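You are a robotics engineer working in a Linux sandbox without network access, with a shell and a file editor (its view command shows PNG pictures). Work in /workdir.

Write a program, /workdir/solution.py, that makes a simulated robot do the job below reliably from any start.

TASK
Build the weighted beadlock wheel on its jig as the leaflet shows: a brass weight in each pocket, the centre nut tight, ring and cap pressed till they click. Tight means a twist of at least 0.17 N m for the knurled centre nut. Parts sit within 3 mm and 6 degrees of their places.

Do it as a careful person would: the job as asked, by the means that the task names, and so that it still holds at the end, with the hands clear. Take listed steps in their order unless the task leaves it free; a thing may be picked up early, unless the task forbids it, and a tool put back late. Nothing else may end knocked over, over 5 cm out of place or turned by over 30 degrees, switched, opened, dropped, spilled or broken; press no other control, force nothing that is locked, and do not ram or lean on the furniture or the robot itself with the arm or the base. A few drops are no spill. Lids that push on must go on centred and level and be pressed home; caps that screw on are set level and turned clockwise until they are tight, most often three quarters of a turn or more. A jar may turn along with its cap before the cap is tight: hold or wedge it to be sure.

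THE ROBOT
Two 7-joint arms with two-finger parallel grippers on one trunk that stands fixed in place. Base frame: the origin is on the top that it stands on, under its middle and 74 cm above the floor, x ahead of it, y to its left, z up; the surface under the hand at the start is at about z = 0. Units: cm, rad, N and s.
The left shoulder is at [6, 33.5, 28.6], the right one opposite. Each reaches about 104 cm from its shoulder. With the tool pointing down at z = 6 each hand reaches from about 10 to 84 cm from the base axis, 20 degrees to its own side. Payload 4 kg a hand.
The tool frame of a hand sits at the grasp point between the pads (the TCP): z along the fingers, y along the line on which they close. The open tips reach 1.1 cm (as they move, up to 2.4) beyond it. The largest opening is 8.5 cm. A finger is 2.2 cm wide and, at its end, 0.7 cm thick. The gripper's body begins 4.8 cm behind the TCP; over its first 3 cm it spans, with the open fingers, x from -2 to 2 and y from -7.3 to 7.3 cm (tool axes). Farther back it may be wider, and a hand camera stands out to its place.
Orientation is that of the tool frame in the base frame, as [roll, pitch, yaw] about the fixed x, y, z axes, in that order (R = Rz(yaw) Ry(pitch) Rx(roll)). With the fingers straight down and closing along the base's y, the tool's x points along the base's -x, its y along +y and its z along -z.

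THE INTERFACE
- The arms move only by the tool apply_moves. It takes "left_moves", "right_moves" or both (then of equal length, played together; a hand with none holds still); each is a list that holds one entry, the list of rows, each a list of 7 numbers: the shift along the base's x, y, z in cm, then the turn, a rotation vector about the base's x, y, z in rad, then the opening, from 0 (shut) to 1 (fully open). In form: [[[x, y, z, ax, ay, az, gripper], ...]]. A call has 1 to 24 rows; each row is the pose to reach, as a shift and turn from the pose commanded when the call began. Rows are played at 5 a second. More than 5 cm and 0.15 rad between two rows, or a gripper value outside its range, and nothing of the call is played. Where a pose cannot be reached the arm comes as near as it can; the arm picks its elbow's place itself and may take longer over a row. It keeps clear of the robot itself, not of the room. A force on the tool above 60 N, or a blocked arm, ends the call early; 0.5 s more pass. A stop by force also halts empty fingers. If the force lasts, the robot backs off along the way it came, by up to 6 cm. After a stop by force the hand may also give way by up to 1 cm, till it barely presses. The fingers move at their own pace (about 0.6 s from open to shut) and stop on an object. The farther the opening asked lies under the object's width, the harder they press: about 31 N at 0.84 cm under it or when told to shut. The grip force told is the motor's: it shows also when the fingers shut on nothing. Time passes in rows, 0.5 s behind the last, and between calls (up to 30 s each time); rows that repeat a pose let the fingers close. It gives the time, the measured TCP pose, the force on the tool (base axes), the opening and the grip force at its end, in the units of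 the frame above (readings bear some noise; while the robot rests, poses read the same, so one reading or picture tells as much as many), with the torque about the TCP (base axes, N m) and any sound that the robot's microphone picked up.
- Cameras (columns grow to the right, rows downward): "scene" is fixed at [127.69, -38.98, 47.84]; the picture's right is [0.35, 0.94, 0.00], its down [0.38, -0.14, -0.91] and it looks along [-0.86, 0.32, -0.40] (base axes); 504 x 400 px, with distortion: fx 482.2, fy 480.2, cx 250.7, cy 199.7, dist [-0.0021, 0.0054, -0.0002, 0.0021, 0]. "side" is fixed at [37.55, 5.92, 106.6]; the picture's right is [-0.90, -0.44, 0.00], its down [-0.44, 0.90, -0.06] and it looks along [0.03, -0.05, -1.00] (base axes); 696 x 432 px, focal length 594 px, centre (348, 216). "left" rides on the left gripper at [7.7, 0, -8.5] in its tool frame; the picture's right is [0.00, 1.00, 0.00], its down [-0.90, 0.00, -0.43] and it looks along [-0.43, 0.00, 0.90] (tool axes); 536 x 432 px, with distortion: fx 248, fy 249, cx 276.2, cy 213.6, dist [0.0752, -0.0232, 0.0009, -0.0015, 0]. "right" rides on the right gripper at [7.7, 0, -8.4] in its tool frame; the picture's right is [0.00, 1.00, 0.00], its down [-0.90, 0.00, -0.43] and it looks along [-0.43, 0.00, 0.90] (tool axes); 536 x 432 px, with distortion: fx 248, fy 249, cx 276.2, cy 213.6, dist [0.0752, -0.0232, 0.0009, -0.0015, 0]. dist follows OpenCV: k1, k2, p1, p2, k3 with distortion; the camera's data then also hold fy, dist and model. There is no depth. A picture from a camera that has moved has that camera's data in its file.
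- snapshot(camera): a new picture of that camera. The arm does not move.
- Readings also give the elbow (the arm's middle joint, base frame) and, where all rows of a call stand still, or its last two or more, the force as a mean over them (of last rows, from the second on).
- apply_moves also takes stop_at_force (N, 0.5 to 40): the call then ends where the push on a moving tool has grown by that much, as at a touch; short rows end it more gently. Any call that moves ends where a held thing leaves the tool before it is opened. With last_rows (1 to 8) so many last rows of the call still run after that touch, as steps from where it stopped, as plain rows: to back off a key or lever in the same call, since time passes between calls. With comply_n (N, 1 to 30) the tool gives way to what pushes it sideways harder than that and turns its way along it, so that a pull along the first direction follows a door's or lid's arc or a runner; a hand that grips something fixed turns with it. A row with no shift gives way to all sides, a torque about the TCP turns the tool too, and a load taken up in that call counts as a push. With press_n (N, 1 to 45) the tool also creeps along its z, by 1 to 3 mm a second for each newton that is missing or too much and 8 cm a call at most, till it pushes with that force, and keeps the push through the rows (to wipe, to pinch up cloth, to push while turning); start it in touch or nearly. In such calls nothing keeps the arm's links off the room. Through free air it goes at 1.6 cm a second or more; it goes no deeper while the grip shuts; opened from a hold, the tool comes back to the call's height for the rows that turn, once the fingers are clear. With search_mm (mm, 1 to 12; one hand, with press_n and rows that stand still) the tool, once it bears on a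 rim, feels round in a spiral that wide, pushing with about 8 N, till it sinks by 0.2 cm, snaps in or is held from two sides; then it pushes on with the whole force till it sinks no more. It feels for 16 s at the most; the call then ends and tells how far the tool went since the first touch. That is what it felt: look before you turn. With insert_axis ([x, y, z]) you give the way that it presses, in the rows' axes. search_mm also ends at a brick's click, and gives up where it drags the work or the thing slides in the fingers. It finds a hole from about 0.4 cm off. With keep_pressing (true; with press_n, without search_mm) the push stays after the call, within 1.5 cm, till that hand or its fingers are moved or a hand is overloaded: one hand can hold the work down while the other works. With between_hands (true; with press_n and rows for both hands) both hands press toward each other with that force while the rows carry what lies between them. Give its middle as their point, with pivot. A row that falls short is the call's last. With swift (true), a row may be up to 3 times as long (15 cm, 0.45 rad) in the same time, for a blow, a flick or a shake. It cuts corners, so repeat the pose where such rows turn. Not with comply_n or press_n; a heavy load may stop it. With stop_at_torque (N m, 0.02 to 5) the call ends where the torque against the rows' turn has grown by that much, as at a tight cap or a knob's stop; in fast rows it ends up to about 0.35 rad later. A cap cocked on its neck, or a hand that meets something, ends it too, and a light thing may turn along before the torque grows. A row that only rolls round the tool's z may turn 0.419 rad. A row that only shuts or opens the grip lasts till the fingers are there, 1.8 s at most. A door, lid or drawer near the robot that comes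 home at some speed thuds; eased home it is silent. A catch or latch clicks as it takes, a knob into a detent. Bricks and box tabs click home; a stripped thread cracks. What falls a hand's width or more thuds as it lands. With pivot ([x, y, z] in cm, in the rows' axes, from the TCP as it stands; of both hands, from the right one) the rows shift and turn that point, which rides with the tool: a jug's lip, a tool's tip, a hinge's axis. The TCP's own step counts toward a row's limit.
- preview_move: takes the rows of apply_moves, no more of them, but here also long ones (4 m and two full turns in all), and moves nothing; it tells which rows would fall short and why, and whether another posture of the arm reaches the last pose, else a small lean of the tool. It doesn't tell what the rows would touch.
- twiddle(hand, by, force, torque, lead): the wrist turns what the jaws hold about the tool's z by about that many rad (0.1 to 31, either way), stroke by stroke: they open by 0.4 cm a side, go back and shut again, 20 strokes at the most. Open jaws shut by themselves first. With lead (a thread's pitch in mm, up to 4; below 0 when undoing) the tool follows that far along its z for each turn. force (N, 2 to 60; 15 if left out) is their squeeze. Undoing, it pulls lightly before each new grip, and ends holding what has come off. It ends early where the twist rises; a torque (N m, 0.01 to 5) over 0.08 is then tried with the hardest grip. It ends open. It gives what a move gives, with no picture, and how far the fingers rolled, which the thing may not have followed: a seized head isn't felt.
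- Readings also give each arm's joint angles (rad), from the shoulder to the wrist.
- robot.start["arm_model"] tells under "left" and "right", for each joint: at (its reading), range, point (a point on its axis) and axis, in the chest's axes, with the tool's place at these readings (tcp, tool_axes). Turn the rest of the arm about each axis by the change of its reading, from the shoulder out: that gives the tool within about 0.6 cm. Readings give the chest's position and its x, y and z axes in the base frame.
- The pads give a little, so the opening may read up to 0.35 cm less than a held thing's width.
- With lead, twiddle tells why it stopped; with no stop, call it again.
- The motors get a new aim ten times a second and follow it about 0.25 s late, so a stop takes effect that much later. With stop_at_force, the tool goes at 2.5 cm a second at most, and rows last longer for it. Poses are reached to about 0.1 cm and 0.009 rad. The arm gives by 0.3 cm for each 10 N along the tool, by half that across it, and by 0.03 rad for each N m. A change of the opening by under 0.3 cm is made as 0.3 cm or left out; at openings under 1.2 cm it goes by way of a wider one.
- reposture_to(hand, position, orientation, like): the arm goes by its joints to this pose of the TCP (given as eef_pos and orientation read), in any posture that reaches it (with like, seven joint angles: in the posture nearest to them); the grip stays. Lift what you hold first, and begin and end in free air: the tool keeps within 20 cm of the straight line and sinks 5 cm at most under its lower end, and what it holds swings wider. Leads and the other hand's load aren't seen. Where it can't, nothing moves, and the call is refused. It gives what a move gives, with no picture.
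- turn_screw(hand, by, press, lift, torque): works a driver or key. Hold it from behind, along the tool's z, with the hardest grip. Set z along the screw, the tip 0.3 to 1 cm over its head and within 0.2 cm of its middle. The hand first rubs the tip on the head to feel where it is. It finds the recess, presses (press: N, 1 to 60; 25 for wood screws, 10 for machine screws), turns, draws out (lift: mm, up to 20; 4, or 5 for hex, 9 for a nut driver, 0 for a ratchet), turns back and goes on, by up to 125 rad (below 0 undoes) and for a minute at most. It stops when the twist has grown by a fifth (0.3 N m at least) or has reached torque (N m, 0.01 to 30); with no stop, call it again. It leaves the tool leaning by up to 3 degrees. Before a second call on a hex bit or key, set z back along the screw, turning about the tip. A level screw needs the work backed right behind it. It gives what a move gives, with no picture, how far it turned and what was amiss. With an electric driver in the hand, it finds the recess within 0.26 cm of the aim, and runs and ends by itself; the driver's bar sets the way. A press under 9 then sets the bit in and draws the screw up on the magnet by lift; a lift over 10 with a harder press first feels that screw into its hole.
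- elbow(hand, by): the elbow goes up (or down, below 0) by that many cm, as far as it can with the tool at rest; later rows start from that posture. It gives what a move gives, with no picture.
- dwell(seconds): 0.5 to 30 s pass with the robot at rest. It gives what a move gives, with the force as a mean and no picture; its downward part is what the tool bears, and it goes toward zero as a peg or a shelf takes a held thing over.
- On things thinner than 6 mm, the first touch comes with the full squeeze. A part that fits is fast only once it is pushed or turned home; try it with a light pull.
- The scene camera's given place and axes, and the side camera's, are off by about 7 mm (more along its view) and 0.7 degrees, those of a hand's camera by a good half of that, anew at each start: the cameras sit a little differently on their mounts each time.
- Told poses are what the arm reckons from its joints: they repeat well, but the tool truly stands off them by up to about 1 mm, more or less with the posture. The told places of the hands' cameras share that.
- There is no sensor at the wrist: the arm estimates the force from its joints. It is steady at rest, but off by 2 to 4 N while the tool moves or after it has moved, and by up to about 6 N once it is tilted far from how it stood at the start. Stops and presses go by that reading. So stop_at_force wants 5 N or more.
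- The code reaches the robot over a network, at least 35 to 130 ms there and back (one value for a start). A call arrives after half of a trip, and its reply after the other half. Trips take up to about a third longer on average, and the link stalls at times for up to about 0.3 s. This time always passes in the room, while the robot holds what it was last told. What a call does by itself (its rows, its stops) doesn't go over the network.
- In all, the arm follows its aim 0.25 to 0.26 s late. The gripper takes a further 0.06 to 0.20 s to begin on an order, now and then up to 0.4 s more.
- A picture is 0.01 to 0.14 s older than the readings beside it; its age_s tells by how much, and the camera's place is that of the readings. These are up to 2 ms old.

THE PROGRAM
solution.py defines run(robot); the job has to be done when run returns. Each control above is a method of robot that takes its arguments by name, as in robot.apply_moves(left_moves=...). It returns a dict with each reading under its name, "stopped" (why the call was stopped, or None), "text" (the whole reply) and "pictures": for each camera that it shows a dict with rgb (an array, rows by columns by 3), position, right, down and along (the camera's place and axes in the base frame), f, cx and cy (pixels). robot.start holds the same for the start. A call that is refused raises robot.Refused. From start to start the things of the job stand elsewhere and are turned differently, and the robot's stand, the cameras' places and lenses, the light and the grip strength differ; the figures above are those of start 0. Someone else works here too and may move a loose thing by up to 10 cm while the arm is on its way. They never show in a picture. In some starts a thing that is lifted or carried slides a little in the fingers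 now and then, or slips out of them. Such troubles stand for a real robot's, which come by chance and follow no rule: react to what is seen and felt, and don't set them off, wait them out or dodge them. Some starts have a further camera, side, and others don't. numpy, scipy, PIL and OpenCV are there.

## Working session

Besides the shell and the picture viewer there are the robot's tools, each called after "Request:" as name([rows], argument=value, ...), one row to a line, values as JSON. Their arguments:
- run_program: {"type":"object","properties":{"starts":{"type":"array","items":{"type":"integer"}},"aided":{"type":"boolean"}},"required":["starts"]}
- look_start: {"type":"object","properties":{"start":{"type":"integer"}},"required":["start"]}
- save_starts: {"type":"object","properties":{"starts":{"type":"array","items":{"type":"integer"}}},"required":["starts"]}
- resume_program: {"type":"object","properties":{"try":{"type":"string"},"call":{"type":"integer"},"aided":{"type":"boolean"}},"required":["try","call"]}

Start 0 reads:
time_s: 0.0
left_eef_pos: [41.96, 18.77, 28.66]
left_orientation: [3.142, 0.0, 3.142]
left_wrist_force: [0.0, 0.0, 0.0]
left_wrist_torque: [0.0, 0.0, 0.0]
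left_opening: 8.53
left_grasp_force: 0.0
left_joint angles: [-0.012, 0.251, -0.49, 1.67, 0.124, 1.251, 2.639]
left_elbow: [16.1, 33.7, 69.41]
right_eef_pos: [43.15, -15.92, 30.32]
right_orientation: [-3.141, 0.0, 3.141]
right_wrist_force: [0.0, 0.0, 0.0]
right_wrist_torque: [0.0, 0.0, 0.0]
right_opening: 8.53
right_grasp_force: 0.1
right_joint angles: [-0.115, 0.339, -0.75, 1.56, 0.236, 1.335, 2.48]
right_elbow: [19.39, -35.32, 68.41]
chest position: [0.01, 0.01, 28.59]
chest axes: [[1.0, 0.0, 0.0], [0.0, 1.0, 0.0], [0.0, 0.0, 1.0]]
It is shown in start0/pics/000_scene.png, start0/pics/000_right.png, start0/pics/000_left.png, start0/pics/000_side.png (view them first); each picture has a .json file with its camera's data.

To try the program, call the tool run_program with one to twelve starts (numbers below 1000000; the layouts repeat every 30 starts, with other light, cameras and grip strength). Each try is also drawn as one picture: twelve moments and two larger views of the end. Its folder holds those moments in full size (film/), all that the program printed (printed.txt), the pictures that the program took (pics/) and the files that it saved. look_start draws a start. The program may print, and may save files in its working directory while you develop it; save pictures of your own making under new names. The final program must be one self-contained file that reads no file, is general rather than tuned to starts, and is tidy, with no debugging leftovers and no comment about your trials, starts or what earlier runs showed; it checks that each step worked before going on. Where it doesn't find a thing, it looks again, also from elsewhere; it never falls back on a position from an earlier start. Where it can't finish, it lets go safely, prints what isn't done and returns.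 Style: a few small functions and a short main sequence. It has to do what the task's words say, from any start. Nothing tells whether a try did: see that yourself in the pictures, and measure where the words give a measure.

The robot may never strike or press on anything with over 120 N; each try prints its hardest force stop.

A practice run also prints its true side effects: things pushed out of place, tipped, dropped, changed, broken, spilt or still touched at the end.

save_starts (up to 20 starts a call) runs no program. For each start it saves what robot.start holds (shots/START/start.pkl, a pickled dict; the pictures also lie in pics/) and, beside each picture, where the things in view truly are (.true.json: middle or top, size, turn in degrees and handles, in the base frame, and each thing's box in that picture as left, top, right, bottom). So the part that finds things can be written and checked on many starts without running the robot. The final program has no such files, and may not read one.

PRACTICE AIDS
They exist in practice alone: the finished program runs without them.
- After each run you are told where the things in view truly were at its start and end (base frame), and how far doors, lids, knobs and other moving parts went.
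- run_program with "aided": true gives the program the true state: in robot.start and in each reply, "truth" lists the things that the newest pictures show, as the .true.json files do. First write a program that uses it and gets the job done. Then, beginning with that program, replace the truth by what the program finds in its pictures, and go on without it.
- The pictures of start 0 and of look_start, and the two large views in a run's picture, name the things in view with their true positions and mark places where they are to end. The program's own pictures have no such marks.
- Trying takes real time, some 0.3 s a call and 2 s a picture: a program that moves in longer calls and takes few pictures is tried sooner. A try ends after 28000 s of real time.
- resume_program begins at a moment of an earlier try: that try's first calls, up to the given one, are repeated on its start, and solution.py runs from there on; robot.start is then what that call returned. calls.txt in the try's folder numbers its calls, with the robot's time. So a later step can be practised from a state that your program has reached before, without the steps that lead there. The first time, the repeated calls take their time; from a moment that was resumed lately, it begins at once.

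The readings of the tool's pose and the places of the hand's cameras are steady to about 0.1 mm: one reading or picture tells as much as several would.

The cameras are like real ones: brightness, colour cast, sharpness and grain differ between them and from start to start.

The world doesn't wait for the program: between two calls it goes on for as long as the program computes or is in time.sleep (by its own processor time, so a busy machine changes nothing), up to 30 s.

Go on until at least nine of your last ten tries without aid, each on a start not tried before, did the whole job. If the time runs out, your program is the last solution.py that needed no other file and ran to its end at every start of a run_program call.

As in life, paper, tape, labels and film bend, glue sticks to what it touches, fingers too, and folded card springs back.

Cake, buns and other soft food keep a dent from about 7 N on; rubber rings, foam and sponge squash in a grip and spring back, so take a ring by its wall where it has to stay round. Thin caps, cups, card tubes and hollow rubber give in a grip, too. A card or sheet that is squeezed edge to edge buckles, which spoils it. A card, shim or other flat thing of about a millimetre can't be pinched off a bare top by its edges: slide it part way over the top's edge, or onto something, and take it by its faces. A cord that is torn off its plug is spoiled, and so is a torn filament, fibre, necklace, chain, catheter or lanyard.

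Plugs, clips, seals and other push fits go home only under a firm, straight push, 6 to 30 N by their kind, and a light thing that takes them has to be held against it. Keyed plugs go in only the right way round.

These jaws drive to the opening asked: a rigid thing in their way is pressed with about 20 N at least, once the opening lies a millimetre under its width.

```bash
cd /workdir; ls -laR . | head -50; for f in start0/pics/*.json; do echo $f; cat $f; echo; done; nproc; free -g; python3 -c "import cv2, scipy, numpy; print(cv2.__version__, scipy.__version__, numpy.__version__)"
```

```text
.:
total 16
drwxr-xr-x  4 agent agent 4096 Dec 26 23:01 .
drwxr-xr-x 22 root  root  4096 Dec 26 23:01 ..
drwxr-xr-x  2 agent agent 4096 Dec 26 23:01 pics
drwxr-xr-x  3 agent agent 4096 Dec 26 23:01 start0

./pics:
total 8
drwxr-xr-x 2 agent agent 4096 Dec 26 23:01 .
drwxr-xr-x 4 agent agent 4096 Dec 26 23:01 ..

./start0:
total 12
drwxr-xr-x 3 agent agent 4096 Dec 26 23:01 .
drwxr-xr-x 4 agent agent 4096 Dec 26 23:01 ..
drwxr-xr-x 2 agent agent 4096 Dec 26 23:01 pics

./start0/pics:
total 1428
drwxr-xr-x 2 agent agent   4096 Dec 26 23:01 .
drwxr-xr-x 3 agent agent   4096 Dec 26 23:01 ..
-rw-r--r-- 1 agent agent    272 Jan  1  1970 000_left.json
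-rw-r--r-- 1 agent agent 303140 Jan  1  1970 000_left.png
-rw-r--r-- 1 agent agent    272 Jan  1  1970 000_right.json
-rw-r--r-- 1 agent agent 292448 Jan  1  1970 000_right.png
-rw-r--r-- 1 agent agent    275 Jan  1  1970 000_scene.json
-rw-r--r-- 1 agent agent 349310 Jan  1  1970 000_scene.png
-rw-r--r-- 1 agent agent    194 Jan  1  1970 000_side.json
-rw-r--r-- 1 agent agent 481663 Jan  1  1970 000_side.png
start0/pics/000_left.json
{"position": [34.36, 18.75, 37.23], "right": [0.0006, 1.0, 0.0001], "down": [0.9034, -0.0006, 0.4288], "along": [0.4288, -0.0002, -0.9034], "f": 248.0, "cx": 276.2, "cy": 213.6, "fy": 249.0, "dist": [0.0752, -0.0232, 0.0009, -0.0015, 0], "model": "radial", "age_s": 0.089}
start0/pics/000_right.json
{"position": [35.47, -15.85, 38.82], "right": [-0.0003, 1.0, 0.0003], "down": [0.9029, 0.0001, 0.4298], "along": [0.4298, 0.0004, -0.9029], "f": 248.0, "cx": 276.2, "cy": 213.6, "fy": 249.0, "dist": [0.0752, -0.0232, 0.0009, -0.0015, 0], "model": "radial", "age_s": 0.078}
start0/pics/000_scene.json
{"position": [127.69, -38.98, 47.84], "right": [0.3502, 0.9367, 0.0], "down": [0.3791, -0.1417, -0.9145], "along": [-0.8566, 0.3202, -0.4047], "f": 482.2, "cx": 250.7, "cy": 199.7, "fy": 480.2, "dist": [-0.0021, 0.0054, -0.0002, 0.0021, 0], "model": "radial", "age_s": 0.099}
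start0/pics/000_side.json
{"position": [37.55, 5.92, 106.6], "right": [-0.8987, -0.4385, 0.0], "down": [-0.4378, 0.8971, -0.0594], "along": [0.026, -0.0534, -0.9982], "f": 593.5, "cx": 348.0, "cy": 216.0, "age_s": 0.102}
2
               total        used        free      shared  buff/cache   available
Mem:               3           0           3           0           0           3
Swap:              0           0           0
4.12.0 1.16.1 2.3.5
```

View /workdir/start0/pics/000_scene.png

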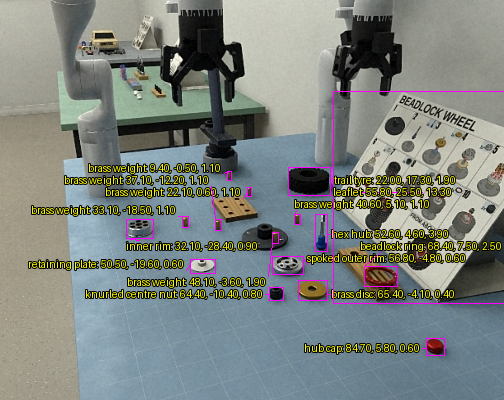

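View /workdir/start0/pics/000_right.png

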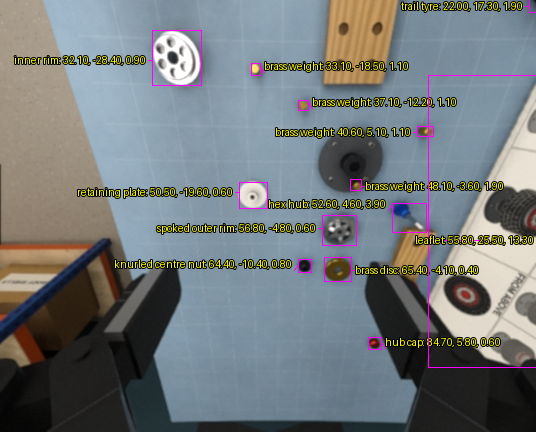

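View /workdir/start0/pics/000_left.png

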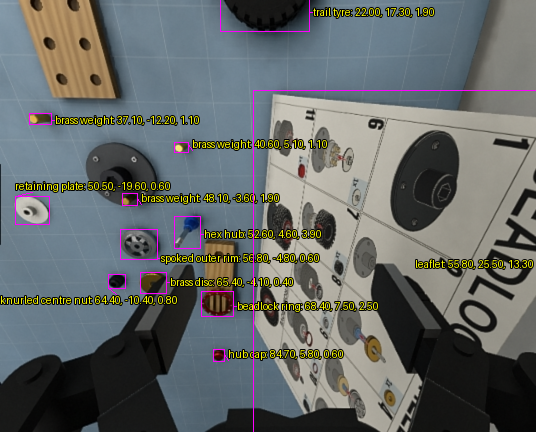

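View /workdir/start0/pics/000_side.png

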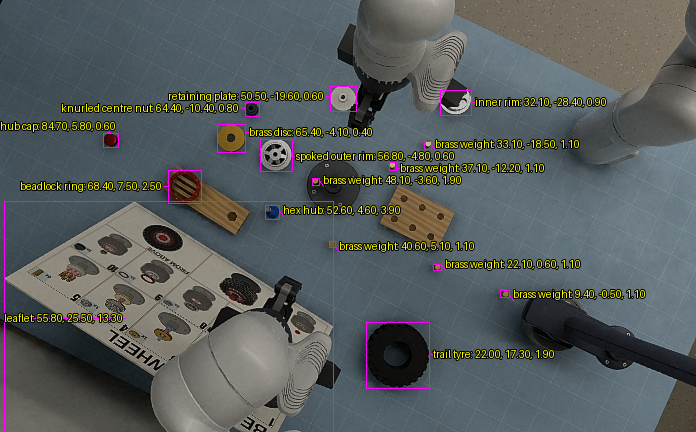

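Request:
save_starts(starts=[0,1,2,3,4,5,6,7,8,9,10,11,12,13,14,15,16,17,18,19])

```text
shots/0: start.pkl, pics/000_scene.true.json, pics/000_right.true.json, pics/000_left.true.json, pics/000_side.true.json
shots/1: start.pkl, pics/000_scene.true.json, pics/000_right.true.json, pics/000_left.true.json, pics/000_side.true.json
shots/2: start.pkl, pics/000_scene.true.json, pics/000_right.true.json, pics/000_left.true.json, pics/000_side.true.json
shots/3: start.pkl, pics/000_scene.true.json, pics/000_right.true.json, pics/000_left.true.json, pics/000_side.true.json
shots/4: start.pkl, pics/000_scene.true.json, pics/000_right.true.json, pics/000_left.true.json, pics/000_side.true.json
shots/5: start.pkl, pics/000_scene.true.json, pics/000_right.true.json, pics/000_left.true.json, pics/000_side.true.json
shots/6: start.pkl, pics/000_scene.true.json, pics/000_right.true.json, pics/000_left.true.json, pics/000_side.true.json
shots/7: start.pkl, pics/000_scene.true.json, pics/000_right.true.json, pics/000_left.true.json, pics/000_side.true.json
shots/8: start.pkl, pics/000_scene.true.json, pics/000_right.true.json, pics/000_left.true.json, pics/000_side.true.json
shots/9: start.pkl, pics/000_scene.true.json, pics/000_right.true.json, pics/000_left.true.json, pics/000_side.true.json
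shots/10: start.pkl, pics/000_scene.true.json, pics/000_right.true.json, pics/000_left.true.json, pics/000_side.true.json
shots/11: start.pkl, pics/000_scene.true.json, pics/000_right.true.json, pics/000_left.true.json, pics/000_side.true.json
shots/12: start.pkl, pics/000_scene.true.json, pics/000_right.true.json, pics/000_left.true.json, pics/000_side.true.json
shots/13: start.pkl, pics/000_scene.true.json, pics/000_right.true.json, pics/000_left.true.json, pics/000_side.true.json
shots/14: start.pkl, pics/000_scene.true.json, pics/000_right.true.json, pics/000_left.true.json, pics/000_side.true.json
shots/15: start.pkl, pics/000_scene.true.json, pics/000_right.true.json, pics/000_left.true.json, pics/000_side.true.json
shots/16: start.pkl, pics/000_scene.true.json, pics/000_right.true.json, pics/000_left.true.json, pics/000_side.true.json
shots/17: start.pkl, pics/000_scene.true.json, pics/000_right.true.json, pics/000_left.true.json, pics/000_side.true.json
shots/18: start.pkl, pics/000_scene.true.json, pics/000_right.true.json, pics/000_left.true.json, pics/000_side.true.json
shots/19: start.pkl, pics/000_scene.true.json, pics/000_right.true.json, pics/000_left.true.json, pics/000_side.true.json
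```

Request:
look_start(start=1)

```text
time_s: 0.0
left_eef_pos: [45.8, 4.18, 25.36]
left_orientation: [-3.141, 0.0, 3.142]
left_wrist_force: [0.0, 0.0, 0.0]
left_wrist_torque: [0.0, 0.0, 0.0]
left_opening: 8.53
left_grasp_force: 0.1
left_joint angles: [0.41, 0.503, -0.346, 1.4, 0.171, 1.269, 2.374]
left_elbow: [24.59, 25.49, 65.6]
right_eef_pos: [37.45, -26.7, 33.09]
right_orientation: [3.141, 0.002, -3.142]
right_wrist_force: [0.0, 0.0, 0.0]
right_wrist_torque: [0.0, 0.0, 0.0]
right_opening: 8.53
right_grasp_force: 0.1
right_joint angles: [2.098, -0.557, 1.285, 1.778, 0.532, 1.541, 2.265]
right_elbow: [17.79, -51.31, 64.6]
chest position: [0.0, -0.01, 28.57]
chest axes: [[1.0, 0.0, 0.0], [0.0, 1.0, 0.0], [0.0, 0.0, 1.0]]
pictures: runs/002_start1/pics/000_scene.png, runs/002_start1/pics/000_right.png, runs/002_start1/pics/000_left.png, runs/002_start1/pics/000_side.png
```

```bash
cd /workdir; ls -R shots/0; cat shots/0/pics/000_side.true.json; echo; python3 -c "
import pickle
d=pickle.load(open('shots/0/start.pkl','rb'))
for k,v in d.items():
    if k=='pictures':
        for c,p in v.items(): print(c,{a:(b if a!='rgb' else b.shape) for a,b in p.items()})
    else: print(k,v)
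"
```

```text
shots/0:
pics
start.pkl

shots/0/pics:
000_left.json
000_left.png
000_left.true.json
000_right.json
000_right.png
000_right.true.json
000_scene.json
000_scene.png
000_scene.true.json
000_side.json
000_side.png
000_side.true.json
{"time_s": 0.0, "things": [{"name": "hex hub", "centre": [52.6, 4.6, 3.9], "size": [2.4, 2.4, 7.8], "yaw": -30.0, "tilt": 0, "foot_top_z": [0.0, 7.8], "box": [265, 205, 279, 219]}, {"name": "brass disc", "centre": [65.4, -4.1, 0.4], "size": [5.0, 5.0, 0.7], "yaw": -108.0, "tilt": 0, "foot_top_z": [0.0, 0.7], "box": [217, 124, 245, 152]}, {"name": "inner rim", "centre": [32.1, -28.4, 0.9], "size": [5.7, 5.7, 1.8], "yaw": 116.0, "tilt": 0, "foot_top_z": [0.0, 1.8], "box": [440, 90, 471, 115]}, {"name": "trail tyre", "centre": [22.0, 17.3, 1.9], "size": [10.8, 10.8, 3.8], "yaw": 94.0, "tilt": 0, "foot_top_z": [0.0, 3.8], "box": [366, 322, 429, 388]}, {"name": "retaining plate", "centre": [50.5, -19.6, 0.6], "size": [4.6, 4.6, 1.1], "yaw": 31.0, "tilt": 0, "foot_top_z": [0.0, 1.1], "box": [330, 86, 356, 111]}, {"name": "spoked outer rim", "centre": [56.8, -4.8, 0.6], "size": [5.7, 5.7, 1.2], "yaw": 74.0, "tilt": 0, "foot_top_z": [0.0, 1.3], "box": [260, 139, 292, 171]}, {"name": "brass weight", "centre": [33.1, -18.5, 1.1], "size": [1.1, 1.1, 2.2], "yaw": 110.0, "tilt": 0, "foot_top_z": [0.0, 2.2], "box": [424, 141, 431, 149]}, {"name": "brass weight", "centre": [22.1, 0.6, 1.1], "size": [1.1, 1.1, 2.2], "yaw": 46.0, "tilt": 0, "foot_top_z": [0.0, 2.2], "box": [433, 264, 441, 270]}, {"name": "brass weight", "centre": [40.6, 5.1, 1.1], "size": [1.1, 1.1, 2.2], "yaw": 126.0, "tilt": 0, "foot_top_z": [0.0, 2.2], "box": [329, 241, 335, 247]}, {"name": "brass weight", "centre": [37.1, -12.2, 1.1], "size": [1.1, 1.1, 2.2], "yaw": 152.0, "tilt":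 0, "foot_top_z": [0.0, 2.2], "box": [389, 162, 396, 170]}, {"name": "brass weight", "centre": [9.4, -0.5, 1.1], "size": [1.1, 1.1, 2.2], "yaw": -153.0, "tilt": 0, "foot_top_z": [0.0, 2.2], "box": [500, 290, 509, 297]}, {"name": "brass weight", "centre": [48.1, -3.6, 1.9], "size": [1.1, 1.1, 2.2], "yaw": -44.0, "tilt": 0, "foot_top_z": [0.8, 3.0], "box": [312, 178, 319, 185]}, {"name": "beadlock ring", "centre": [68.4, 7.5, 2.5], "size": [5.7, 5.7, 0.5], "yaw": -6.0, "tilt": 0, "foot_top_z": [2.2, 2.7], "box": [168, 170, 201, 203]}, {"name": "knurled centre nut", "centre": [64.4, -10.4, 0.8], "size": [2.4, 2.4, 1.5], "yaw": -125.0, "tilt": 0, "foot_top_z": [0.0, 1.5], "box": [245, 102, 259, 116]}, {"name": "hub cap", "centre": [84.7, 5.8, 0.6], "size": [2.3, 2.3, 1.1], "yaw": -149.0, "tilt": 0, "foot_top_z": [0.0, 1.1], "box": [103, 133, 118, 147]}, {"name": "leaflet", "centre": [55.8, 25.5, 13.3], "size": [42.0, 19.3, 26.5], "yaw": -6.0, "tilt": 0, "foot_top_z": [0.0, 26.5], "box": [4, 201, 333, 432]}]}
stopped None
text time_s: 0.0
left_eef_pos: [41.96, 18.77, 28.66]
left_orientation: [3.142, 0.0, 3.142]
left_wrist_force: [0.0, 0.0, 0.0]
left_wrist_torque: [0.0, 0.0, 0.0]
left_opening: 8.53
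left_grasp_force: 0.0
left_joint angles: [-0.012, 0.251, -0.49, 1.67, 0.124, 1.251, 2.639]
left_elbow: [16.1, 33.7, 69.41]
right_eef_pos: [43.15, -15.92, 30.32]
right_orientation: [-3.141, 0.0, 3.141]
right_wrist_force: [0.0, 0.0, 0.0]
right_wrist_torque: [0.0, 0.0, 0.0]
right_opening: 8.53
right_grasp_force: 0.1
right_joint angles: [-0.115, 0.339, -0.75, 1.56, 0.236, 1.335, 2.48]
right_elbow: [19.39, -35.32, 68.41]
chest position: [0.01, 0.01, 28.59]
chest axes: [[1.0, 0.0, 0.0], [0.0, 1.0, 0.0], [0.0, 0.0, 1.0]]
time_s 0.0
left_eef_pos [41.96, 18.77, 28.66]
left_orientation [3.142, 0.0, 3.142]
left_wrist_force [0.0, 0.0, 0.0]
left_wrist_torque [0.0, 0.0, 0.0]
left_opening 8.53
left_grasp_force 0.0
left_joint angles [-0.012, 0.251, -0.49, 1.67, 0.124, 1.251, 2.639]
left_elbow [16.1, 33.7, 69.41]
right_eef_pos [43.15, -15.92, 30.32]
right_orientation [-3.141, 0.0, 3.141]
right_wrist_force [0.0, 0.0, 0.0]
right_wrist_torque [0.0, 0.0, 0.0]
right_opening 8.53
right_grasp_force 0.1
right_joint angles [-0.115, 0.339, -0.75, 1.56, 0.236, 1.335, 2.48]
right_elbow [19.39, -35.32, 68.41]
chest position [0.01, 0.01, 28.59]
chest axes [[1.0, 0.0, 0.0], [0.0, 1.0, 0.0], [0.0, 0.0, 1.0]]
scene {'position': array([127.69, -38.98,  47.84]), 'right': array([0.3502, 0.9367, 0.    ]), 'down': array([ 0.3791, -0.1417, -0.9145]), 'along': array([-0.8566,  0.3202, -0.4047]), 'f': 482.2, 'cx': 250.7, 'cy': 199.7, 'fy': 480.2, 'dist': array([-0.0021,  0.0054, -0.0002,  0.0021,  0.    ]), 'model': 'radial', 'age_s': 0.099, 'rgb': (400, 504, 3)}
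right {'position': array([ 35.47, -15.85,  38.82]), 'right': array([-3.e-04,  1.e+00,  3.e-04]), 'down': array([9.029e-01, 1.000e-04, 4.298e-01]), 'along': array([ 4.298e-01,  4.000e-04, -9.029e-01]), 'f': 248.0, 'cx': 276.2, 'cy': 213.6, 'fy': 249.0, 'dist': array([ 0.0752, -0.0232,  0.0009, -0.0015,  0.    ]), 'model': 'radial', 'age_s': 0.078, 'rgb': (432, 536, 3)}
left {'position': array([34.36, 18.75, 37.23]), 'right': array([6.e-04, 1.e+00, 1.e-04]), 'down': array([ 9.034e-01, -6.000e-04,  4.288e-01]), 'along': array([ 4.288e-01, -2.000e-04, -9.034e-01]), 'f': 248.0, 'cx': 276.2, 'cy': 213.6, 'fy': 249.0, 'dist': array([ 0.0752, -0.0232,  0.0009, -0.0015,  0.    ]), 'model': 'radial', 'age_s': 0.089, 'rgb': (432, 536, 3)}
side {'position': array([ 37.55,   5.92, 106.6 ]), 'right': array([-0.8987, -0.4385,  0.    ]), 'down': array([-0.4378,  0.8971, -0.0594]), 'along': array([ 0.026 , -0.0534, -0.9982]), 'f': 593.5, 'cx': 348.0, 'cy': 216.0, 'age_s': 0.102, 'rgb': (432, 696, 3)}
arm_model {'left': {'at': [-0.01274, 0.25063, -0.49044, 1.67098, 0.12357, 1.2514, 2.63841], 'range': [[-3.05433, 3.05433], [-2.19911, 2.19911], [-3.05433, 3.05433], [0.03491, 2.53073], [-3.05433, 3.05433], [-2.04204, 2.04204], [-3.05433, 3.05433]], 'point': [[6.0, 33.0, -12.83], [5.99, 33.54, 0.0], [11.2, 34.24, 20.38], [16.14, 33.74, 40.84], [33.18, 23.63, 34.36], [41.98, 18.76, 31.02], [41.96, 18.75, 14.28]], 'axis': [[0.0, 0.0, -1.0], [-0.0127, 0.9999, 0.0], [0.248, 0.0031, 0.9688], [0.445, 0.8879, -0.1168], [0.8314, -0.4581, -0.3146], [0.4827, 0.8758, 0.0002], [-0.0004, 0.0005, -1.0]], 'slides': [False, False, False, False, False, False, False], 'tcp': [41.96, 18.76, 0.07], 'tool_axes': [[-1.0, 0.0004, 0.0004], [0.0004, 1.0, 0.0005], [-0.0004, 0.0005, -1.0]]}, 'right': {'at': [-0.11467,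 0.33824, -0.75049, 1.55945, 0.23492, 1.33588, 2.47959], 'range': [[-3.05433, 3.05433], [-2.19911, 2.19911], [-3.05433, 3.05433], [0.03491, 2.53073], [-3.05433, 3.05433], [-2.04204, 2.04204], [-3.05433, 3.05433]], 'point': [[6.0, -33.0, -12.83], [5.94, -33.53, 0.0], [12.8, -34.97, 19.85], [19.38, -35.26, 39.84], [35.02, -22.28, 35.15], [43.13, -15.93, 32.69], [43.13, -15.91, 15.94]], 'axis': [[0.0, 0.0, 1.0], [0.1145, 0.9934, 0.0], [-0.3297, 0.038, -0.9433], [-0.5554, 0.8002, 0.2263], [-0.7671, -0.5981, 0.232], [-0.6149, 0.7886, -0.0001], [-0.0006, -0.0004, 1.0]], 'slides': [False, False, False, False, False, False, False], 'tcp': [43.14, -15.9, 1.74], 'tool_axes': [[-1.0, -0.0003, -0.0006], [-0.0003, 1.0, 0.0004], [0.0006, 0.0004, -1.0]]}}
```

Request:
save_starts(starts=[20,21,22,23,24,25,26,27,28,29])

```text
shots/20: start.pkl, pics/000_scene.true.json, pics/000_right.true.json, pics/000_left.true.json, pics/000_side.true.json
shots/21: start.pkl, pics/000_scene.true.json, pics/000_right.true.json, pics/000_left.true.json, pics/000_side.true.json
shots/22: start.pkl, pics/000_scene.true.json, pics/000_right.true.json, pics/000_left.true.json, pics/000_side.true.json
shots/23: start.pkl, pics/000_scene.true.json, pics/000_right.true.json, pics/000_left.true.json, pics/000_side.true.json
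shots/24: start.pkl, pics/000_scene.true.json, pics/000_right.true.json, pics/000_left.true.json, pics/000_side.true.json
shots/25: start.pkl, pics/000_scene.true.json, pics/000_right.true.json, pics/000_left.true.json, pics/000_side.true.json
shots/26: start.pkl, pics/000_scene.true.json, pics/000_right.true.json, pics/000_left.true.json, pics/000_side.true.json
shots/27: start.pkl, pics/000_scene.true.json, pics/000_right.true.json, pics/000_left.true.json, pics/000_side.true.json
shots/28: start.pkl, pics/000_scene.true.json, pics/000_right.true.json, pics/000_left.true.json, pics/000_side.true.json
shots/29: start.pkl, pics/000_scene.true.json, pics/000_right.true.json, pics/000_left.true.json, pics/000_side.true.json
```

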